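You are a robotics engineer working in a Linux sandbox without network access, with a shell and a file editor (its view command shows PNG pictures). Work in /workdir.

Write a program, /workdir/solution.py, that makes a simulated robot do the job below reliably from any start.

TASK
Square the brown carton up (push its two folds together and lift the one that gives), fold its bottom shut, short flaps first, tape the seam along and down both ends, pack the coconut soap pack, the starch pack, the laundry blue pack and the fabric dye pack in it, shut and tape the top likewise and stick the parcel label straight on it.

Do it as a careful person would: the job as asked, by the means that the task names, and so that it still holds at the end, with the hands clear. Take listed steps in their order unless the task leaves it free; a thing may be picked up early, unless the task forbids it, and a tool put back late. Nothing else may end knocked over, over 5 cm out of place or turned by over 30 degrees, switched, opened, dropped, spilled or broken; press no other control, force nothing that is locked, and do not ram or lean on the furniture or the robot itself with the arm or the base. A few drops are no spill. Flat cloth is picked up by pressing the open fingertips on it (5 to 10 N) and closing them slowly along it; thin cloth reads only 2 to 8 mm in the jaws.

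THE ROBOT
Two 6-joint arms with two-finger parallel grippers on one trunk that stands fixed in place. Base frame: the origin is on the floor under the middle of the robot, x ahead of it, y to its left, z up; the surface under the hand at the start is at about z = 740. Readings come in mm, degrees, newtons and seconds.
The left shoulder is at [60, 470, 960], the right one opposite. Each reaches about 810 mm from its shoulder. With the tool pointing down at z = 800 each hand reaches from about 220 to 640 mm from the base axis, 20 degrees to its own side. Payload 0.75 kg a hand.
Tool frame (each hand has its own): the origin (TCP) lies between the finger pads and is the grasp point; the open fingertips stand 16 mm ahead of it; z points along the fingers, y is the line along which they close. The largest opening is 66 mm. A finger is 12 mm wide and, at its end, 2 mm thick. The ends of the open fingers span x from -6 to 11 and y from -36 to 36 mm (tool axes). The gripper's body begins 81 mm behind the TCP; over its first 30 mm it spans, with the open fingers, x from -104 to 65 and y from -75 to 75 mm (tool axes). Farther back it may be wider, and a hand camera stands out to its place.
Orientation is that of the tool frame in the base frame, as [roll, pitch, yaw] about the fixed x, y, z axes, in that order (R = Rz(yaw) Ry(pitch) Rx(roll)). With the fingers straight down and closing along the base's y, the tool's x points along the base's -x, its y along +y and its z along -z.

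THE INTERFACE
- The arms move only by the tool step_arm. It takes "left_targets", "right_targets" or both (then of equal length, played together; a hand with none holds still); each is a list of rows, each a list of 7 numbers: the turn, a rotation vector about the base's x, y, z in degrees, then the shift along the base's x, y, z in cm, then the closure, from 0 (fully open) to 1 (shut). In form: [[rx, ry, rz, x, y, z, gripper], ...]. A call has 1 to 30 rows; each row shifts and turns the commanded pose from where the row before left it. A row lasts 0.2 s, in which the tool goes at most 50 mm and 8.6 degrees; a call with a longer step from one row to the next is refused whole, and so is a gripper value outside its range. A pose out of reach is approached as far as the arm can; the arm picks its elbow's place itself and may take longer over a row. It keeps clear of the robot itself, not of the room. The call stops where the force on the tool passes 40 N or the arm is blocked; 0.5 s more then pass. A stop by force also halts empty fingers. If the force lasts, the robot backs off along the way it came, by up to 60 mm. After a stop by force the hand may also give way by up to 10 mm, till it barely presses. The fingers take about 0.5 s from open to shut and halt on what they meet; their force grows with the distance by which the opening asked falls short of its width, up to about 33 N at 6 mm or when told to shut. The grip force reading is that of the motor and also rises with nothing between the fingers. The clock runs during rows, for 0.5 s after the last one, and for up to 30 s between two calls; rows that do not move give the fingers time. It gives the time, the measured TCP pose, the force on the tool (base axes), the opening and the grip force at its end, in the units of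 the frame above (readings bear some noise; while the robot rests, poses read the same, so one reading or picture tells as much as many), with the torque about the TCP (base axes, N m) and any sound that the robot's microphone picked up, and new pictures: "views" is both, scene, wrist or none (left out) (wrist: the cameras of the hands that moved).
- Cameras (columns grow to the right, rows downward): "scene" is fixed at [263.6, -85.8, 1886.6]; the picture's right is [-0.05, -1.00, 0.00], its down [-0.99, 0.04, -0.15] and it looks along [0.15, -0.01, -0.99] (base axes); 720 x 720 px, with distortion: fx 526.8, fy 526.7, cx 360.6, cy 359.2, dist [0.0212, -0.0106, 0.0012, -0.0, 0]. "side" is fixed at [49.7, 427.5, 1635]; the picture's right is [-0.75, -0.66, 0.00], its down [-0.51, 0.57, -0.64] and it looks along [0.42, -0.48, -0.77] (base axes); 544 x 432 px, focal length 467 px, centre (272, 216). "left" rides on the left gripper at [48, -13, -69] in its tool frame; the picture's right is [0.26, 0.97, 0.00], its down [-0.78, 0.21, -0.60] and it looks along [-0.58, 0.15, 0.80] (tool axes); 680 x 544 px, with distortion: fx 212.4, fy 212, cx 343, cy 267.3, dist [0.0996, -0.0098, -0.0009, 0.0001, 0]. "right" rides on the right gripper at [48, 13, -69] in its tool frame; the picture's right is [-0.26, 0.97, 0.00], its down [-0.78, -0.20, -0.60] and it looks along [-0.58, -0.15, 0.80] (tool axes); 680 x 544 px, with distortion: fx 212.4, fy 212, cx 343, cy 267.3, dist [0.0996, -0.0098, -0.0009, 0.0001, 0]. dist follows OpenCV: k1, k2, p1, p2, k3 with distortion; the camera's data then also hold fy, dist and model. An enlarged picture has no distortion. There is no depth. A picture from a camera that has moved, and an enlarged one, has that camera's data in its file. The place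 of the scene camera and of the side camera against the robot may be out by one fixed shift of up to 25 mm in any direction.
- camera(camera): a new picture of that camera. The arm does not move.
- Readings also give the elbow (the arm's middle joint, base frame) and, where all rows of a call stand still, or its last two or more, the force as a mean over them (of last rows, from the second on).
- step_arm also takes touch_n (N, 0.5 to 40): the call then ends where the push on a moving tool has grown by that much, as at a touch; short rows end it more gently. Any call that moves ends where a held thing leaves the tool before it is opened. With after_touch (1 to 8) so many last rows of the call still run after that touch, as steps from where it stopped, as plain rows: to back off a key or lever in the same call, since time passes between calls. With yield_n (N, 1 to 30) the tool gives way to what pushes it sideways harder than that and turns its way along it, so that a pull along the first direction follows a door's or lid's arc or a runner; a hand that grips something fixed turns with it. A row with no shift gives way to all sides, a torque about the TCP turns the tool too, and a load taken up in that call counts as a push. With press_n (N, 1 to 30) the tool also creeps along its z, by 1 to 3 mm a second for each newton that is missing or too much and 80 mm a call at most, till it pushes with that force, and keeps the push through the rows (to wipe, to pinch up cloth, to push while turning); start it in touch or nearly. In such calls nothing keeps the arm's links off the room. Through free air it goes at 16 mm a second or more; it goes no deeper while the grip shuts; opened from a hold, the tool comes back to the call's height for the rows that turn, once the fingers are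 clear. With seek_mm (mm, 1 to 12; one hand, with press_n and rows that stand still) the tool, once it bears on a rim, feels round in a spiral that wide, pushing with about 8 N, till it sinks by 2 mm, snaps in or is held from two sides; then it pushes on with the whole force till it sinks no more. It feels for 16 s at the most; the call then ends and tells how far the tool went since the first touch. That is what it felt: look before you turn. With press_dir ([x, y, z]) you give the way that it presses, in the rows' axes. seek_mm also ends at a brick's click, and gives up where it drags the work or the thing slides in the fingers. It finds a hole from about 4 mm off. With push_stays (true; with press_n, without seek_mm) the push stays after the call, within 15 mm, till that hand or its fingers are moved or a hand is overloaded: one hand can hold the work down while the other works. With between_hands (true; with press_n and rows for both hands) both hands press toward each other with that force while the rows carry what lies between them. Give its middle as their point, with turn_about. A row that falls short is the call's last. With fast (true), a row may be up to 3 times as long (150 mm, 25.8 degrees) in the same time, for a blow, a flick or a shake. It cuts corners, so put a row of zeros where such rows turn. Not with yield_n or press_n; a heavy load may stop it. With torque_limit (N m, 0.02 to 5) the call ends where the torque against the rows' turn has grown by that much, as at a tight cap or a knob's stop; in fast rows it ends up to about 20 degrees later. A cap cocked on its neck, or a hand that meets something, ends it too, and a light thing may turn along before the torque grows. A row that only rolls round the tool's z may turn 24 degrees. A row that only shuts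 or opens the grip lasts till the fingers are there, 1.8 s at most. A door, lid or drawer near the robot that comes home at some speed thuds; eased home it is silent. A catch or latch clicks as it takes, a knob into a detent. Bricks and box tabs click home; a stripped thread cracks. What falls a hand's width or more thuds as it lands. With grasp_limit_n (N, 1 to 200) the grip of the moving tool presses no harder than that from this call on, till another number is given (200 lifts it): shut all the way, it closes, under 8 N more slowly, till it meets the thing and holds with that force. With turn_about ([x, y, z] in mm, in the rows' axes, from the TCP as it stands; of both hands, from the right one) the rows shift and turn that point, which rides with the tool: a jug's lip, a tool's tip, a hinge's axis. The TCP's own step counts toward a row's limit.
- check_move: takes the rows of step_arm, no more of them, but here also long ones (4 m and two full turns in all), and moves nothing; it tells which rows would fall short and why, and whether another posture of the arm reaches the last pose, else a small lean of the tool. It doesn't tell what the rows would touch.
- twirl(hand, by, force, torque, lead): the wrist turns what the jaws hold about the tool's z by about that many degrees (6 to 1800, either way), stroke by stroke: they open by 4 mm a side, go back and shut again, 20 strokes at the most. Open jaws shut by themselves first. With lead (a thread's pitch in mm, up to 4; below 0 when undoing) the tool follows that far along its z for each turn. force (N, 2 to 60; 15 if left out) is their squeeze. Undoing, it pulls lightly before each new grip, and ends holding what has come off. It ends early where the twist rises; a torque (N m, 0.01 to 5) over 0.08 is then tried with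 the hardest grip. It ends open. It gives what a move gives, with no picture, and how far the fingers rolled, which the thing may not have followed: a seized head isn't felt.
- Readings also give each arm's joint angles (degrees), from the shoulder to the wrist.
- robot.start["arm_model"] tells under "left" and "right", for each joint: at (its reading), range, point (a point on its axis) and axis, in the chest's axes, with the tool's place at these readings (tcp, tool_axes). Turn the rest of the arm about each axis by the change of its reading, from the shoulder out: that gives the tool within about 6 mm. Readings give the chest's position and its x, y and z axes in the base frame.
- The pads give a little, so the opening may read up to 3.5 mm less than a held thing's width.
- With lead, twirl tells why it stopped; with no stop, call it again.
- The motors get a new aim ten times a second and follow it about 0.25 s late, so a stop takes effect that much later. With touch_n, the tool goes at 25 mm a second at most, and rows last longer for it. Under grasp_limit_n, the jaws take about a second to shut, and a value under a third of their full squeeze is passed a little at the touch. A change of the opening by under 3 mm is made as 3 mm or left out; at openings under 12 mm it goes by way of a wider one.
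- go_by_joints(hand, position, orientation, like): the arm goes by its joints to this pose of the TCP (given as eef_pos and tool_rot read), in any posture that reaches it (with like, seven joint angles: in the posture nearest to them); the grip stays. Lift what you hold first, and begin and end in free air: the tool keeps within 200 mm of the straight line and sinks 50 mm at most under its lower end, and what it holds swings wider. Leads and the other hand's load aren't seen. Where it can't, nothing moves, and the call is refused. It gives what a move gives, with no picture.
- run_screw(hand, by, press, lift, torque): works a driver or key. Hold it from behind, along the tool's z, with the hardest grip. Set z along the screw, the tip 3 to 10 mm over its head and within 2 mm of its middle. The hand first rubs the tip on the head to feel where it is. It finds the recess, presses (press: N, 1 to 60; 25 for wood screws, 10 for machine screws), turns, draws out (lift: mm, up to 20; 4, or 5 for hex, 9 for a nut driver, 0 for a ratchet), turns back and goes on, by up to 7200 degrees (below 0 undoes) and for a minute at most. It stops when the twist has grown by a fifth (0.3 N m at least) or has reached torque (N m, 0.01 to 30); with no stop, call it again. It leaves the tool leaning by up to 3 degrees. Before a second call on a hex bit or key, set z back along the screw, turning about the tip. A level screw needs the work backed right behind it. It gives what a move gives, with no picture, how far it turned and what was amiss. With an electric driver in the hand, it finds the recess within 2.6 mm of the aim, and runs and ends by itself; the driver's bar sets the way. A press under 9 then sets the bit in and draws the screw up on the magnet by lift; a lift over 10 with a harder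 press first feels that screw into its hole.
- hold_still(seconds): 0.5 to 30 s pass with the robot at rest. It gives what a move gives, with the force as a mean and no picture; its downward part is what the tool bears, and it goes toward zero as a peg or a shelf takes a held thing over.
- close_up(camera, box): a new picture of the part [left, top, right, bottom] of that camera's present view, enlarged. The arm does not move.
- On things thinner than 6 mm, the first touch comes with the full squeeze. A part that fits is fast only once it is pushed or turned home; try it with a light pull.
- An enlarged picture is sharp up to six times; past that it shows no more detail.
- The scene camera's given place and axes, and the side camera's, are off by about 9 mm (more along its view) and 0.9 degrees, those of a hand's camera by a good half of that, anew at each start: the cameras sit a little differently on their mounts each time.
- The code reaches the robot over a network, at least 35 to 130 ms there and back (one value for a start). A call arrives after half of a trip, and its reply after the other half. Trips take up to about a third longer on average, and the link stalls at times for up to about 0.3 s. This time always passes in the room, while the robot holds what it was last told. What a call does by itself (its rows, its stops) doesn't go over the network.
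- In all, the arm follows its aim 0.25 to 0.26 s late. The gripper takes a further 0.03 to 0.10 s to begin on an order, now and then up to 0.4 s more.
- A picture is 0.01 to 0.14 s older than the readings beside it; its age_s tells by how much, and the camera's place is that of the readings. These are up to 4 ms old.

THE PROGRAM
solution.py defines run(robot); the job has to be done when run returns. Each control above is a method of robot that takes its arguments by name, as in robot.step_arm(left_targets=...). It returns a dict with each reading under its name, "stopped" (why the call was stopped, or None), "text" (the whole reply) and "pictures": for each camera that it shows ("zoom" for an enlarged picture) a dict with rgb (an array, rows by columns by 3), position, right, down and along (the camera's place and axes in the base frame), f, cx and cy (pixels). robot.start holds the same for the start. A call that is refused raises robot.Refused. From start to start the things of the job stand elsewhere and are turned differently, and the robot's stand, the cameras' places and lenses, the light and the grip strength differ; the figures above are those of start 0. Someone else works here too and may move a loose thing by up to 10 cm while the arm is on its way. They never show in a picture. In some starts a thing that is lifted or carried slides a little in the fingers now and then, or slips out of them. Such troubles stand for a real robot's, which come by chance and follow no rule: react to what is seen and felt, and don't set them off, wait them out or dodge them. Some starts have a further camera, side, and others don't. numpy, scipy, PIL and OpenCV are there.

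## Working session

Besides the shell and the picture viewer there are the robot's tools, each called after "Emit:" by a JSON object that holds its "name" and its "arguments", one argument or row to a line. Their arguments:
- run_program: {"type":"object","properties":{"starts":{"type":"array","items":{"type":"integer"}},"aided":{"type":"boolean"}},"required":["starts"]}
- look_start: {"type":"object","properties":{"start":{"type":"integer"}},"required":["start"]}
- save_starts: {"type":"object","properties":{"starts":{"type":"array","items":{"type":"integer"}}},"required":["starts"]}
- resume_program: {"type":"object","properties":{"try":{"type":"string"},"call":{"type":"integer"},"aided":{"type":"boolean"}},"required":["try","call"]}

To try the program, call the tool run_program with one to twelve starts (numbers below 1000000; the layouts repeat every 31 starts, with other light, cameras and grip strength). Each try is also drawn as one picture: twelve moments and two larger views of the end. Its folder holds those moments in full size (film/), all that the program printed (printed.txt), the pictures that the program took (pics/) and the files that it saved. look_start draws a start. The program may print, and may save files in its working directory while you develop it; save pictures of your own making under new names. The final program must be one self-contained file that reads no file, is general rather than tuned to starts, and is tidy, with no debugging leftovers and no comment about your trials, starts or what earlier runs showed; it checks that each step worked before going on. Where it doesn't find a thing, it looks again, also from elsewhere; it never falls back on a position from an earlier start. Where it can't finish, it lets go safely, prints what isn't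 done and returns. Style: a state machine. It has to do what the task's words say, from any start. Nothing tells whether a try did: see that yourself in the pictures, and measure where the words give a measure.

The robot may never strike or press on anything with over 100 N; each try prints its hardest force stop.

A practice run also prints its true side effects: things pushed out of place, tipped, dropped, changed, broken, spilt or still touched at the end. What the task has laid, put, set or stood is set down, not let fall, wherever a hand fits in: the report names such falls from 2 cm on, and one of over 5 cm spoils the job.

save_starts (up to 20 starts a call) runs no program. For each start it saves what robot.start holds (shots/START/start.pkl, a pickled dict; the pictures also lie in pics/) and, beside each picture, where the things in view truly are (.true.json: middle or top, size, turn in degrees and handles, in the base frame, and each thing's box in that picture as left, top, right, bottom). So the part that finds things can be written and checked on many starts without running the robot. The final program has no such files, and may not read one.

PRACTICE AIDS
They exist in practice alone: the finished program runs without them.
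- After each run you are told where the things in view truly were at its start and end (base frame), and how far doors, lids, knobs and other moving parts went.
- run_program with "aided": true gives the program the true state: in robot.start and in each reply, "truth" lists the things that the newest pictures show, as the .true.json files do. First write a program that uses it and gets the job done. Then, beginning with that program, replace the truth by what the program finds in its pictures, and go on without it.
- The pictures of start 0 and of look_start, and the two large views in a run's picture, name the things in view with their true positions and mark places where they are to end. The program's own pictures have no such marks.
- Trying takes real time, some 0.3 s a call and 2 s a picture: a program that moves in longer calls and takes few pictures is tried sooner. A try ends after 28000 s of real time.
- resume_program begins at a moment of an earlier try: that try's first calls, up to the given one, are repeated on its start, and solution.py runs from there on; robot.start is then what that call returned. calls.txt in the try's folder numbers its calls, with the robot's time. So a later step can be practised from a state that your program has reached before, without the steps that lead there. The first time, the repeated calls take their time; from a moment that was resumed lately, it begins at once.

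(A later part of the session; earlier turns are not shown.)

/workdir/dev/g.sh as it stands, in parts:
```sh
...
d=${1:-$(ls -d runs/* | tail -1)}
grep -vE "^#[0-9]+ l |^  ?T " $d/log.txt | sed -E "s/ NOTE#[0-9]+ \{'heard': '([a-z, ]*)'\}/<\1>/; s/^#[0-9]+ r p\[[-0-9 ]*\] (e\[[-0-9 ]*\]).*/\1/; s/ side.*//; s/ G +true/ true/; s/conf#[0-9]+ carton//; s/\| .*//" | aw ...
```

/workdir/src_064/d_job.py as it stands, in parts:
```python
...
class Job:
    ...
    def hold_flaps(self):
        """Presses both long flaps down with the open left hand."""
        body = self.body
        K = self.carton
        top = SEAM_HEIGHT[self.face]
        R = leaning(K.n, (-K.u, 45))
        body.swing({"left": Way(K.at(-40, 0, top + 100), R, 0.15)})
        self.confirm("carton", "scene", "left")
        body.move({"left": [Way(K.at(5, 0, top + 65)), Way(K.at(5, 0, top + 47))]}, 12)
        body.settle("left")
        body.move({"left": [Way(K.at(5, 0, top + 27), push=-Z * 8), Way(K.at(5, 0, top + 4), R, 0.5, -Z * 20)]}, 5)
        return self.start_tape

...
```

View /workdir/v/a.png

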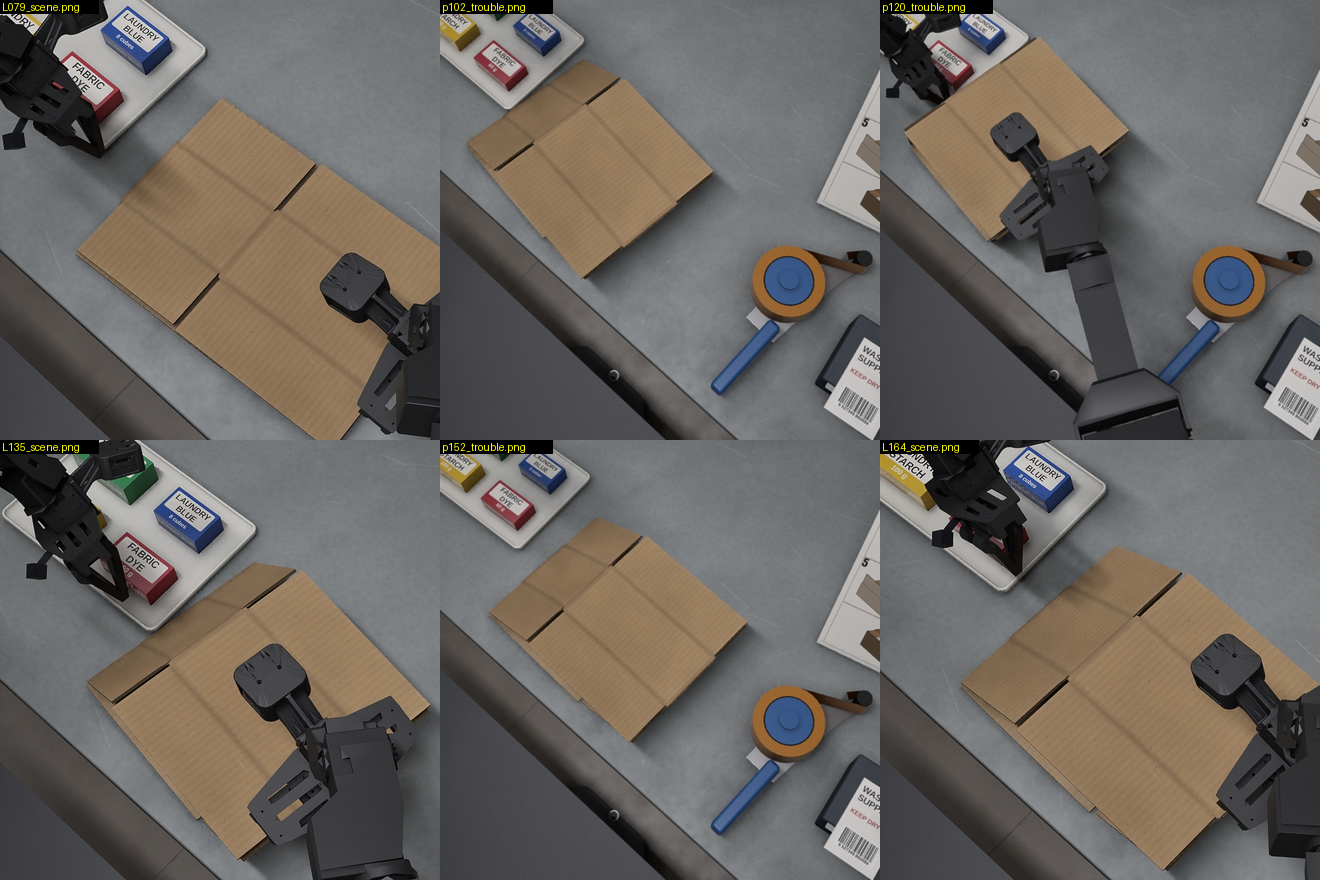

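```bash
cd /workdir/runs && for s in 50 57; do echo "#### $s"; grep "grip r 1.00" 064_start$s/log.txt | head -4 | tr '\n' ' '; echo; awk '/== start_tape/{p=1} /== lay_gun_down/{p=0; print ""} p' 064_start$s/log.txt | grep "^==\|NOTE\|TROUBLE\|^$" | sed "s/== //; s/ t[0-9]*$//; s/  NOTE//; s/{'heard': '//; s/'}//; s/TROUBLE.*/TROUBLE/" | tr '\n' ' ' | sed 's/start_tape/\n&/g'; echo; done
```

```text
#### 50
#142 grip r 1.00 -> 22.8 F12.1 1.5s #144 grip r 1.00 -> 21.8 F28.6 1.0s #381 grip r 1.00 -> 21.8 F11.9 1.8s #383 grip r 1.00 -> 21.8 F29.0 1.2s 

start_tape @154  NOTE#159 rip  NOTE#160 rip, rip round_edge @160  NOTE#161 rip  NOTE#162 rip, rip shift_hold @162 tape_seam @166  NOTE#167 rip, rip, rip  NOTE#169 rip tape_far_end @169  NOTE#171 rip  NOTE#172 rip, rip cut_tape @172  NOTE#175 snap clear_seam @175  
start_tape @391  NOTE#395 rip  NOTE#396 rip, rip round_edge @396  NOTE#397 rip  NOTE#398 rip shift_hold @398 tape_seam @402  NOTE#403 rip, rip, rip  NOTE#405 rip tape_far_end @405 cut_tape @412  NOTE#413 rip  NOTE#416 rip clear_seam @419  NOTE#420 rip  NOTE#424 snap TROUBLE recover:clear_seam @425  
start_tape @457  NOTE#463 rip  NOTE#464 rip round_edge @464  NOTE#466 rip, rip shift_hold @466 tape_seam @470  NOTE#471 rip, rip, rip  NOTE#473 rip tape_far_end @473 cut_tape @480  NOTE#481 rip  NOTE#483 rip clear_seam @487  NOTE#488 rip  NOTE#492 snap TROUBLE recover:clear_seam @493  
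start_tape @528  NOTE#533 rip  NOTE#534 rip, rip round_edge @534  NOTE#536 rip, rip shift_hold @536 tape_seam @540  NOTE#541 rip, rip, rip  NOTE#543 rip tape_far_end @543 cut_tape @550  NOTE#551 rip  NOTE#554 rip clear_seam @557  NOTE#558 rip  NOTE#562 snap TROUBLE recover:clear_seam @563  
start_tape @596  NOTE#602 rip  NOTE#603 rip, rip round_edge @603  NOTE#604 rip  NOTE#605 rip, rip shift_hold @605 tape_seam @609  NOTE#610 rip, rip, rip  NOTE#612 rip tape_far_end @612 cut_tape @619  NOTE#620 rip  NOTE#622 rip clear_seam @626  NOTE#627 rip  NOTE#631 snap TROUBLE give_up:clear_seam @632  
#### 57
#208 grip r 1.00 -> 22.0 F9.4 2.0s #210 grip r 1.00 -> 21.9 F32.5 1.0s #275 grip r 1.00 -> 22.0 F10.3 1.7s #277 grip r 1.00 -> 21.9 F32.4 1.6s 

start_tape @217  NOTE#221 rip  NOTE#222 rip, rip round_edge @222  NOTE#223 rip  NOTE#224 rip, rip shift_hold @224 tape_seam @228  NOTE#229 rip, rip, rip  NOTE#231 rip tape_far_end @231  NOTE#233 rip cut_tape @238  NOTE#239 rip  NOTE#241 rip clear_seam @245  NOTE#246 rip  NOTE#250 snap TROUBLE recover:clear_seam @251  
start_tape @287  NOTE#292 rip  NOTE#293 rip, rip round_edge @293  NOTE#294 rip  NOTE#295 rip, rip shift_hold @295 tape_seam @299  NOTE#300 rip, rip, rip  NOTE#302 rip tape_far_end @302  NOTE#304 rip  NOTE#305 rip, rip cut_tape @305  NOTE#308 snap clear_seam @308  
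start_tape @510  NOTE#516 rip, rip  NOTE#517 rip, rip round_edge @517  NOTE#518 rip  NOTE#519 rip, rip shift_hold @519 tape_seam @523  NOTE#524 rip, rip, rip  NOTE#526 rip tape_far_end @526 cut_tape @533  NOTE#534 rip  NOTE#538 rip clear_seam @540  NOTE#541 rip  NOTE#545 snap TROUBLE recover:clear_seam @546  
start_tape @581  NOTE#586 rip  NOTE#587 rip, rip round_edge @587  NOTE#588 rip  NOTE#589 rip, rip shift_hold @589 tape_seam @593  NOTE#594 rip, rip, rip  NOTE#596 rip tape_far_end @596  NOTE#598 rip cut_tape @603  NOTE#604 rip  NOTE#606 rip clear_seam @610  NOTE#611 rip  NOTE#615 snap TROUBLE recover:clear_seam @616  
start_tape @650  NOTE#655 rip  NOTE#656 rip, rip round_edge @656  NOTE#657 rip  NOTE#658 rip, rip shift_hold @658 tape_seam @662  NOTE#663 rip, rip, rip  NOTE#665 rip tape_far_end @665 cut_tape @672  NOTE#673 rip  NOTE#675 rip clear_seam @679  NOTE#680 rip  NOTE#684 snap TROUBLE recover:clear_seam @685  
start_tape @721  NOTE#726 rip  NOTE#727 rip, rip round_edge @727  NOTE#728 rip  NOTE#729 rip, rip shift_hold @729 tape_seam @733  NOTE#734 rip, rip, rip  NOTE#736 rip tape_far_end @736  NOTE#738 rip  NOTE#739 rip cut_tape @739  NOTE#740 rip clear_seam @746  NOTE#747 rip  NOTE#751 snap  
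```

```bash
cd /workdir/runs && for s in 43 44 45 47 49 52 53; do echo "#### $s $(grep "grip r 1.00" 064_start$s/log.txt | tail -2 | head -1)"; awk '/== start_tape/{p=1} /== lay_gun_down/{p=0; print ""} p' 064_start$s/log.txt | grep "^==\|NOTE\|TROUBLE\|^$" | sed "s/== //; s/ @[0-9]* t[0-9]*$//; s/  NOTE#[0-9]*//; s/{'heard': '//; s/'}//; s/TROUBLE.*/TROUBLE/; s/, /,/g" | tr '\n' ' ' | sed 's/start_tape/\n&/g; s/_tape//g; s/tape_//g; s/shift_hold//g; s/  */ /g' | grep -v '^ *$'; echo; done | grep -v '^$'
```

```text
#### 43 #364 grip r 1.00 -> 21.8 F20.7 1.1s
start NOTE#154 rip NOTE#155 rip,rip round_edge NOTE#157 rip,rip seam NOTE#162 rip,rip,rip NOTE#164 rip far_end NOTE#166 rip NOTE#167 rip cut NOTE#169 snap clear_seam 
start NOTE#378 rip NOTE#379 rip round_edge NOTE#381 rip,rip seam NOTE#386 rip,rip,rip NOTE#388 rip far_end NOTE#390 rip NOTE#391 rip,rip cut NOTE#392 snap,rip clear_seam NOTE#393 snap 
#### 44 #369 grip r 1.00 -> 21.8 F32.3 0.9s
start NOTE#160 rip NOTE#161 rip,rip round_edge NOTE#162 rip NOTE#163 rip,rip seam NOTE#168 rip,rip,rip far_end NOTE#172 rip NOTE#173 rip,rip cut NOTE#176 snap clear_seam 
start NOTE#384 rip,rip NOTE#385 rip round_edge NOTE#386 rip NOTE#387 rip,rip seam NOTE#392 rip,rip,rip NOTE#394 rip far_end NOTE#396 rip NOTE#397 rip,rip cut NOTE#400 snap clear_seam 
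#### 45 #363 grip r 1.00 -> 21.8 F32.2 0.9s
start NOTE#155 rip NOTE#156 rip,rip round_edge NOTE#157 rip NOTE#158 rip,rip seam NOTE#163 rip,rip,rip NOTE#165 rip far_end NOTE#167 rip NOTE#168 rip,rip cut NOTE#171 snap clear_seam 
start NOTE#378 rip NOTE#379 rip,rip round_edge NOTE#381 rip,rip seam NOTE#386 rip,rip,rip NOTE#388 rip far_end NOTE#390 rip NOTE#391 rip,rip cut NOTE#392 snap,rip,snap,rip clear_seam NOTE#397 snap 
#### 47 #362 grip r 1.00 -> 21.7 F32.4 1.0s
start NOTE#157 rip NOTE#158 rip,rip round_edge NOTE#159 rip NOTE#160 rip,rip NOTE#161 rip seam NOTE#165 rip,rip,rip far_end NOTE#169 rip NOTE#170 rip cut NOTE#171 rip NOTE#173 snap clear_seam 
start NOTE#377 rip NOTE#378 rip,rip round_edge NOTE#379 rip NOTE#380 rip,rip seam NOTE#385 rip,rip,rip,rip far_end NOTE#389 rip NOTE#390 rip cut NOTE#391 rip NOTE#393 snap clear_seam 
#### 49 #439 grip r 1.00 -> 21.8 F32.7 1.0s
start NOTE#213 rip NOTE#214 rip,rip round_edge NOTE#215 rip NOTE#216 rip,rip seam NOTE#221 rip,rip,rip NOTE#223 rip far_end NOTE#225 rip NOTE#226 rip,rip cut NOTE#229 snap clear_seam 
start NOTE#452 rip NOTE#453 rip,rip round_edge NOTE#454 rip NOTE#455 rip,rip seam NOTE#460 rip,rip,rip NOTE#462 rip far_end NOTE#464 rip NOTE#465 rip cut NOTE#466 rip NOTE#468 snap clear_seam 
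#### 52 #365 grip r 1.00 -> 21.8 F26.6 1.0s
start NOTE#162 rip NOTE#163 rip,rip round_edge NOTE#164 rip NOTE#165 rip,rip seam NOTE#170 rip,rip,rip NOTE#172 rip far_end NOTE#174 rip NOTE#175 rip,rip cut NOTE#178 snap clear_seam 
start NOTE#379 rip NOTE#380 rip,rip round_edge NOTE#381 rip NOTE#382 rip,rip seam NOTE#387 rip,rip,rip NOTE#389 rip far_end NOTE#391 rip NOTE#392 rip cut NOTE#393 rip NOTE#395 snap clear_seam 
#### 53 #366 grip r 1.00 -> 21.8 F26.8 0.9s
start NOTE#165 rip NOTE#166 rip,rip round_edge NOTE#167 rip NOTE#168 rip,rip seam NOTE#173 rip,rip,rip NOTE#175 rip far_end NOTE#177 rip NOTE#178 rip,rip cut NOTE#181 snap clear_seam 
start NOTE#379 rip NOTE#380 rip,rip round_edge NOTE#381 rip NOTE#382 rip,rip seam NOTE#387 rip,rip,rip NOTE#389 rip far_end NOTE#391 rip NOTE#392 rip cut NOTE#393 rip NOTE#395 snap clear_seam 
```

```bash
cd /workdir/runs && p(){ awk -v a=$2 -v b=$3 '{ if (match($0,/[#@][0-9]+/)) n=substr($0,RSTART+1,RLENGTH-1)+0; if (n>=a && n<=b) print }' 064_start$1/log.txt | cut -c1-140; }; echo "## 50 top"; p 50 372 420; echo "## 57 bottom 1"; p 57 211 240;
```

```text
## 50 top
 see#373 tape gu [341 -409] -8 s0.96 d0.2 err [3. 0.2] -0.2
 conf#375 tape gu [342 -410] -8 s1.00 d0.2 err [4. -0.2] -0.1
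#376 r p[398 -416 748] e[-3 2 1] F[3 2 4] g50
#380 grip r 0.52 -> 32.0 F0.0 1.2s
#381 grip r 1.00 -> 21.8 F11.9 1.8s
#382 r p[446 -426 852] e[3 -2 1] F[-12 0 -2] g22
#383 grip r 1.00 -> 21.8 F29.0 1.2s
#384 r p[481 -427 953] e[3 -2 1] F[-10 0 -8] g22
 inhand#385 [-35.8 -0.3 -41. ] 38.5 side 0.5 true [-38.6 4.3 -40.3] 37.8 side -0.1
== hold_flaps @385 t780
 conf#388 carton [380 -26] -29 [90 52 88 49 88] s0.75 d0.3 err [-0.1 -1.1] 0.4 | bB90 bT52 bW90 fB90 fT52 lB90 lT87 lW90 rB90 rT87 rW90
#389 l p[385 -26 893] e[1 2 1] F[0 -4 5] g56
#391 l p[384 -26 851] e[0 2 1] F[-5 6 29] g33
== start_tape @391 t791
 inhand#393 [-35.1 -0.6 -41.7] 39.2 side 0.5 true [-34.7 -1.3 -43.3] 37.8 side -0.2
#394 r p[502 -94 801] e[0 -2 1] F[2 2 1] g22
 NOTE#395 {'heard': 'rip'}
#395 r p[473 -76 811] e[10 -4 0] F[-11 -8 -5] g24
 NOTE#396 {'heard': 'rip, rip'}
#396 r p[471 -77 841] e[7 -6 -6] F[6 -1 -12] g24
== round_edge @396 t804
 NOTE#397 {'heard': 'rip'}
#397 r p[463 -71 864] e[3 -1 -4] F[17 9 -2] g22
 NOTE#398 {'heard': 'rip'}
#398 r p[437 -55 857] e[7 -1 0] F[11 7 9] g22
== shift_hold @398 t811
#399 l p[385 -27 867] e[1 0 -1] F[1 2 -8] g33
#400 l p[364 50 870] e[0 0 -1] F[-10 8 3] g0
 conf#401 carton [380 -27] -29 [89 90 90 90 90] s0.99 d0.3 err [0.4 -0.7] 0.4 | bB90 bT90 bW90 fB90 fT90 lT92 rB90 rT92 rW90
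#402 l p[364 51 847] e[0 2 -1] F[-3 3 27] g0
== tape_seam @402 t818
 NOTE#403 {'heard': 'rip, rip, rip'}
#403 r p[305 22 856] e[7 1 -1] F[-1 -10 7] g22
 conf#404 carton [381 -27] -29 [90 90 90 90 90] s0.94 d0.6 err [0.5 -0.3] 0.1 | bB90 bT90 bW90 fT90 lT92 rB90 rT92 rW90
 NOTE#405 {'heard': 'rip'}
#405 r p[294 29 857] e[8 2 0] F[0 -10 8] g22
== tape_far_end @405 t824
#406 r p[255 49 835] e[-3 6 3] F[5 -17 0] g22
#407 r p[289 32 855] e[7 3 3] F[-1 3 0] g22
#408 r p[295 33 848] e[13 4 24] F[0 -2 6] g22
#409 r p[294 29 859] e[8 2 -1] F[1 5 -11] g22
#410 r p[296 32 853] e[11 5 20] F[2 -9 5] g22
#411 r p[296 28 868] e[7 3 -1] F[1 6 -11] g22
#412 r p[297 30 854] e[8 5 13] F[2 -7 3] g22
== cut_tape @412 t843
 NOTE#413 {'heard': 'rip'}
#413 r p[308 24 853] e[12 3 18] F[-4 16 -4] g22
#414 r p[313 22 853] e[14 2 21] F[-3 16 -1] g22
#415 r p[317 21 853] e[16 2 24] F[-2 14 0] g22
 NOTE#416 {'heard': 'rip'}
#416 r p[317 22 853] e[16 4 27] F[-2 13 2] g22
#417 r p[319 22 852] e[18 4 28] F[-1 14 4] g22
#418 r p[321 22 852] e[20 3 27] F[-2 12 4] g22
#419 r p[321 21 853] e[21 2 26] F[1 14 4] g22
== clear_seam @419 t851
 NOTE#420 {'heard': 'rip'}
#420 r p[255 46 895] e[2 1 -1] F[3 15 -2] g22
## 57 bottom 1
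#211 r p[516 -351 954] e[-1 1 2] F[-17 -2 -8] g22
 inhand#212 [-33.8 0. -40.9] 38.5 side -0.1 true [-38.3 1.7 -40.2] 38.0 side -0.2
== hold_flaps @212 t421
 conf#215 carton [375 -40] -33 [91 53 90 51 91] s0.96 d0.3 err [-1.7 -0.1] -0.2 | bB52 bW89 fB52 lB100 lW91 rB96 rW91
#216 l p[381 -43 967] e[0 0 1] F[1 -3 5] g56
#217 l p[380 -46 924] e[-1 -3 1] F[-3 2 26] g33
== start_tape @217 t431
 inhand#219 [-32.8 0. -41.5] 39.3 side -0.1 true [-32.2 3.4 -43.1] 38.6 side -0.1
#220 r p[492 -117 866] e[-1 0 1] F[2 2 1] g22
 NOTE#221 {'heard': 'rip'}
#221 r p[467 -98 877] e[11 -5 2] F[-2 -5 -3] g23
 NOTE#222 {'heard': 'rip, rip'}
#222 r p[464 -99 914] e[7 -6 -6] F[5 -2 -14] g24
== round_edge @222 t444
 NOTE#223 {'heard': 'rip'}
#223 r p[453 -91 940] e[-1 0 -1] F[17 10 3] g22
 NOTE#224 {'heard': 'rip, rip'}
#224 r p[430 -75 932] e[4 -3 1] F[10 8 13] g22
== shift_hold @224 t450
#225 l p[382 -45 940] e[1 -2 -1] F[2 -6 -4] g33
#226 l p[367 33 946] e[0 -3 2] F[-11 8 0] g0
 conf#227 carton [375 -43] -33 [91 90 90 90 90] s1.00 d0.3 err [-0.7 -1.2] -0.2 | bB91 bW89 fB91 lB100 lW91 rB100 rW91
#228 l p[367 33 922] e[0 -2 0] F[-8 7 24] g0
== tape_seam @228 t458
 NOTE#229 {'heard': 'rip, rip, rip'}
#229 r p[306 8 931] e[8 -3 0] F[-1 -10 6] g22
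 conf#230 carton [374 -43] -33 [91 90 90 90 90] s1.00 d0.3 err [-1.8 -0.5] -0.3 | bB91 bW89 fB91 lB100 lW91 rB100
 NOTE#231 {'heard': 'rip'}
#231 r p[294 18 931] e[9 -2 0] F[-2 -12 4] g22
== tape_far_end @231 t464
#232 r p[258 39 906] e[-2 3 1] F[4 -19 -4] g22
 NOTE#233 {'heard': 'rip'}
#233 r p[292 17 931] e[9 -5 6] F[-2 9 -2] g22
#234 r p[298 19 919] e[15 -3 28] F[-2 6 7] g23
#235 r p[297 14 936] e[10 -4 2] F[-2 14 -8] g22
#236 r p[301 17 924] e[14 -2 25] F[-1 4 6] g22
#237 r p[298 14 940] e[8 -2 -2] F[1 -2 -11] g22
#238 r p[300 15 928] e[10 -2 21] F[-1 4 6] g22
== cut_tape @238 t484
 NOTE#239 {'heard': 'rip'}
#239 r p[310 10 924] e[14 -3 21] F[-3 19 0] g22
#240 r p[316 7 924] e[16 -3 26] F[-3 18 3] g22
```

```bash
cd /workdir/runs && for s in 43 44 45 47 49 50 52 53 57; do awk -v s=$s '/== tape_far_end/{p=1; printf "\n%s:",s; k=0} /== clear_seam/{p=0} p && /^#/{k++; if (k<=6) {sub(/^#[0-9]* r p\[[-0-9]* [-0-9]* /,"z"); sub(/\] e/,""); sub(/ F.*/,""); printf " %s",$0}} p&&/snap/{printf " SNAP"} p&&/== cut/{printf " |"}' 064_start$s/log.txt; done; echo; cat ../dev/g.sh; sh ../dev/g.sh 063_start17 2>&1 | head -5; cd ..; sh dev/g.sh runs/063_start17 | tail -22
```

```text
43: z906[0 2 1] z920[-1 3 -6] z891[2 2 0] | z883[3 0 -5] SNAP z881[2 0 -4]
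43: z834[4 5 2] z852[5 6 0] z825[6 5 1] | SNAP z816[5 2 -4]
44: z905[-3 3 0] z919[-6 4 -6] z888[-5 5 -3] | z879[-5 4 -8] z878[-6 4 -7] SNAP z876[-6 3 -8]
44: z827[-1 1 -4] z848[-5 3 -4] z820[-3 2 -4] | z813[-3 3 -8] z811[-2 2 -7] SNAP z808[-3 2 -9]
45: z904[-2 3 -1] z915[-6 4 -10] z889[-4 5 -2] | z878[-5 5 -9] z877[-4 4 -8] SNAP z876[-5 4 -8]
45: z828[-1 -1 -3] z843[-5 4 -9] z816[-5 2 -8] | SNAP z809[-5 2 -12]
47: z907[-3 1 2] z919[-6 3 -6] z890[-4 4 -1] | z881[-4 3 -7] z878[-4 4 -6] SNAP z877[-4 4 -6]
47: z831[-4 2 0] z851[-3 5 -1] z824[-3 3 0] | z813[-4 3 -8] z811[-4 3 -7] SNAP z810[-3 2 -6]
49: z900[-5 5 -5] z917[-6 7 -9] z885[-6 6 -6] | z877[-7 6 -10] z873[-7 4 -12] SNAP z873[-7 5 -10]
49: z829[-4 3 -2] z849[-6 6 -3] z819[-6 4 -5] | z810[-7 3 -11] z809[-7 3 -10] SNAP z808[-6 3 -9]
50: z905[-2 3 0] z922[-5 5 -3] z889[-3 5 -1] | z882[-4 5 -6] z880[-4 5 -5] SNAP z879[-5 6 -4]
50: z835[-3 6 3] z855[7 3 3] z848[13 4 24] z859[8 2 -1] z853[11 5 20] z868[7 3 -1] |
50: z832[-4 1 0] z855[8 -5 3] z845[14 -4 21] z860[9 -3 -1] z852[11 -1 20] z865[6 -4 -4] |
50: z832[-5 4 1] z854[5 0 2] z845[11 1 21] z861[6 1 0] z851[8 4 18] z867[3 2 -2] |
50: z833[-3 0 2] z854[6 -4 2] z844[12 -3 20] z859[7 -5 -2] z850[9 -2 18] z868[5 -5 -2] |
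52: z907[-3 3 2] z922[-4 5 -3] z890[-3 4 0] | z884[-2 4 -4] z882[-2 4 -3] SNAP z880[-2 5 -3]
52: z832[-2 3 1] z850[-3 6 -2] z824[-2 5 0] | z815[-1 3 -5] z814[-1 3 -5] SNAP z812[-2 4 -5]
53: z906[-3 1 1] z918[-5 6 -8] z887[-5 6 -3] | z880[-7 5 -7] z880[-7 5 -5] SNAP z878[-7 5 -5]
53: z832[-3 5 0] z851[-6 9 -1] z821[-6 6 -3] | z815[-6 5 -6] z814[-6 5 -5] SNAP z811[-6 4 -5]
57: z906[-2 3 1] z931[9 -5 6] z919[15 -3 28] z936[10 -4 2] z924[14 -2 25] z940[8 -2 -2] |
57: z906[-2 1 1] z922[-3 2 -4] z890[-2 4 -1] | z882[-2 3 -5] z880[-2 2 -4] SNAP z878[-3 2 -5]
57: z836[-1 5 4] z857[9 1 5] z851[15 1 27] z861[11 0 1] z856[12 3 23] z872[8 1 3] |
57: z834[-2 3 2] z857[9 -4 5] z849[15 -3 25] z860[11 -5 0] z854[14 -3 21] z870[9 -2 0] |
57: z834[-2 2 2] z857[11 -5 5] z849[16 -3 25] z857[10 -4 -3] z853[14 -2 21] z870[9 -3 1] |
57: z836[-2 6 4] z857[9 -1 5] z849[15 0 25] | z845[16 0 24] z846[19 1 28] z846[21 2 30]
#!/bin/sh
# compact view of a traced taping log
d=${1:-$(ls -d runs/* | tail -1)}
grep -vE "^#[0-9]+ l |^  ?T " $d/log.txt | sed -E "s/ NOTE#[0-9]+ \{'heard': '([a-z, ]*)'\}/<\1>/; s/^#[0-9]+ r p\[[-0-9 ]*\] (e\[[-0-9 ]*\]).*/\1/; s/ side.*//; s/ G +true/ true/; s/conf#[0-9]+ carton//; s/\| .*//" | awk '/^</||/^e\[/{printf "%s ",$0;next}{print}' | cut -c1-150
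== start_tape @160 t342
 inhand#162 [-22. -0.5 -45.2] 48.5
e[-1 -1 -2]  true [140. 1. -55.] -4 arm [140. -1. -54.] -4 K [3. -0.] 0 g 21.8
 true [142. 6. -56.] -3 arm [140. 0. -54.] -4 K [3. -0.] 0 g 21.8
 true [138. 0. -55.] -4 arm [138. -1. -54.] -4 K [3. -0.] 0 g 21.8
== tape_far_end @191 t390
e[-2 3 3]  true [-140. 0. -9.] 63 arm [-143. 1. -11.] 63 K [2. 1.] 0 g 21.8
<rip> e[-2 4 -4]  true [-124. -2. -14.] 64 arm [-117. 2. -0.] 70 K [2. 1.] 0 g 23.5
<rip, rip> e[-1 4 3]  true [-125. -3. -41.] 64 arm [-117. 3. -27.] 69 K [3. 2.] 0 g 23.5
== cut_tape @197 t400
e[-3 2 -4]  true [-127. -4. -49.] 51 arm [-114. -0. -36.] 58 K [3. 2.] 0 g 23.5
e[-3 3 -2]  true [-127. -3. -49.] 45 arm [-112. 1. -37.] 51 K [3. 2.] 0 g 23.5
<snap> e[-4 3 -2]  true [-128. -3. -49.] 40 arm [-113. 0. -38.] 46 K [3. 2.] 0 g 23.5
== clear_seam @203 t405
e[0 -1 0]  true [-162. 0. 51.] -1 arm [-145. -1. 50.] 5 K [3. 2.] 0 g 23.5
 true [-162. -2. 52.] -1 arm [-147. -1. 50.] 5 K [1. 5.] 0 g 23.5
 true [-160. -5. 52.] -1 arm [-147. -1. 51.] 5 K [1. 5.] 0 g 23.5
e[-3 -2 5]  true [156. -5. 44.] 0 arm [169. -3. 45.] 5 K [1. 5.] 0 g 23.5
== lay_gun_down @212 t418
e[2 -1 6] e[-2 -1 3] #216 grip r 0.25 -> 50.0 F0.0 2.0s
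e[0 1 4] == tidy_gun @217 t433
 see#220 tape gu [342 -361] -7 s0.91 d0.3 err [4.3 0.3] -0.2
== check_seam @220 t438
 see#224 carton [378 -32] -34 [92 90 90 88 88] s0.92 d0.2 err [-1.3 1.8] -0.1 
== turn_over @224 t444
== end @224 t444
UNDONE ['pack the coconut soap pack', 'pack the starch pack', 'pack the laundry blue pack', 'pack the fabric dye pack', 'fold the top shut', 'tape the
```

```bash
cd /workdir/runs && awk '/== stand_up/{p=1} p' 064_start51/log.txt | grep -v "^#.* l p.* r p" | cut -c1-165 | sed 's/the force on the tool passed its limit//; s/(the readings.*//; s/ | .*//' | awk '/== hold_flaps/{p=1} /see#.*carton/{print; next} p' | head -60
```

```text
 see#179 carton [380 26] -34 [85 0 0 2 0] s0.93 d0.2 err [-0.1 1.2] -0.1
 see#195 carton [376 22] -34 [88 -1 85 -2 100] s0.90 d0.2 err [-1.6 -0.3] 0.1
 see#207 carton [374 16] -27 [92 54 104 51 97] s0.94 d0.1 err [-1.1 0.7] 0.4
== hold_flaps @220 t440
 conf#223 carton [374 16] -27 [92 51 104 50 97] s0.91 d0.2 err [-1.1 0.6] 0.4
#224 l p[379 14 964] e[0 1 -2] F[0 -3 6] g56
#228 l p[378 13 924] e[-1 0 1] F[-3 -1 28] g33
== start_tape @228 t453
 inhand#230 [-22.1 -1. -49.1] 49.6 side 0.9 true [-27. 3.4 -44.1] 48.9 side 1.0
#231 r p[499 -48 870] e[0 -1 5] F[12 8 1] g22
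 NOTE#235 {'heard': 'rip'}
#235 r p[467 -28 873] e[8 -1 -2] F[-6 -8 -5] g23
 NOTE#236 {'heard': 'rip, rip'}
#236 r p[466 -30 914] e[7 -4 -5] F[-14 -14 -12] g23
== round_edge @236 t468
TROUBLE round_edge the right arm can't go straight to [459. -27. 940.]
 T bB91 bW89 fB91 lB102 lW91 rB103 rW91 ('c', [337, -51, 866], -27.0, 90) ('gun', [541, -62, 1041], 165.0, 89)
== recover:round_edge @237 t468
TROUBLE recover the right arm can't go straight to [486. -40. 920.]
 T bB91 bW89 fB91 lB102 lW91 rB103 rW91 ('c', [337, -51, 866], -27.0, 90) ('gun', [541, -62, 1041], 165.0, 89)
== recover:round_edge @238 t468
TROUBLE recover the right arm can't go straight to [486. -40. 920.]
 T bB91 bW89 fB91 lB102 lW91 rB103 rW91 ('c', [337, -51, 866], -27.0, 90) ('gun', [541, -62, 1041], 165.0, 89)
== recover:round_edge @239 t468
TROUBLE recover the right arm can't go straight to [486. -40. 920.]
 T bB91 bW89 fB91 lB102 lW91 rB103 rW91 ('c', [337, -51, 866], -27.0, 90) ('gun', [541, -62, 1041], 165.0, 89)
== give_up:round_edge @240 t468
 NOTE#241 {'heard': 'rip'}
 NOTE#252 {'heard': 'snap'}
#253 grip r 0.37 -> 41.4 F0.8 1.8s
#254 l p[379 14 957] e[1 0 4] F[0 0 -6] g33
#255 l p[355 25 1011] e[-1 0 1] F[0 0 -8] g33
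#256 r p[565 -53 927] e[1 -2 -6] F[-17 -10 -3] g41
#257 r p[563 -76 997] e[4 -2 -13] F[0 -1 -6] g41
== end @258 t492
UNDONE ['tape the bottom', 'pack the coconut soap pack', 'pack the starch pack', 'pack the laundry blue pack', 'pack the fabric dye pack', 'fold the top shut', 'tape
 T bB54 bW91 fB54 lB102 lW89 rB103 rT4 rW89 ('c', [278, -17, 866], -22.0, 90) ('gun', [516, -53, 852], 152.0, 90)
```

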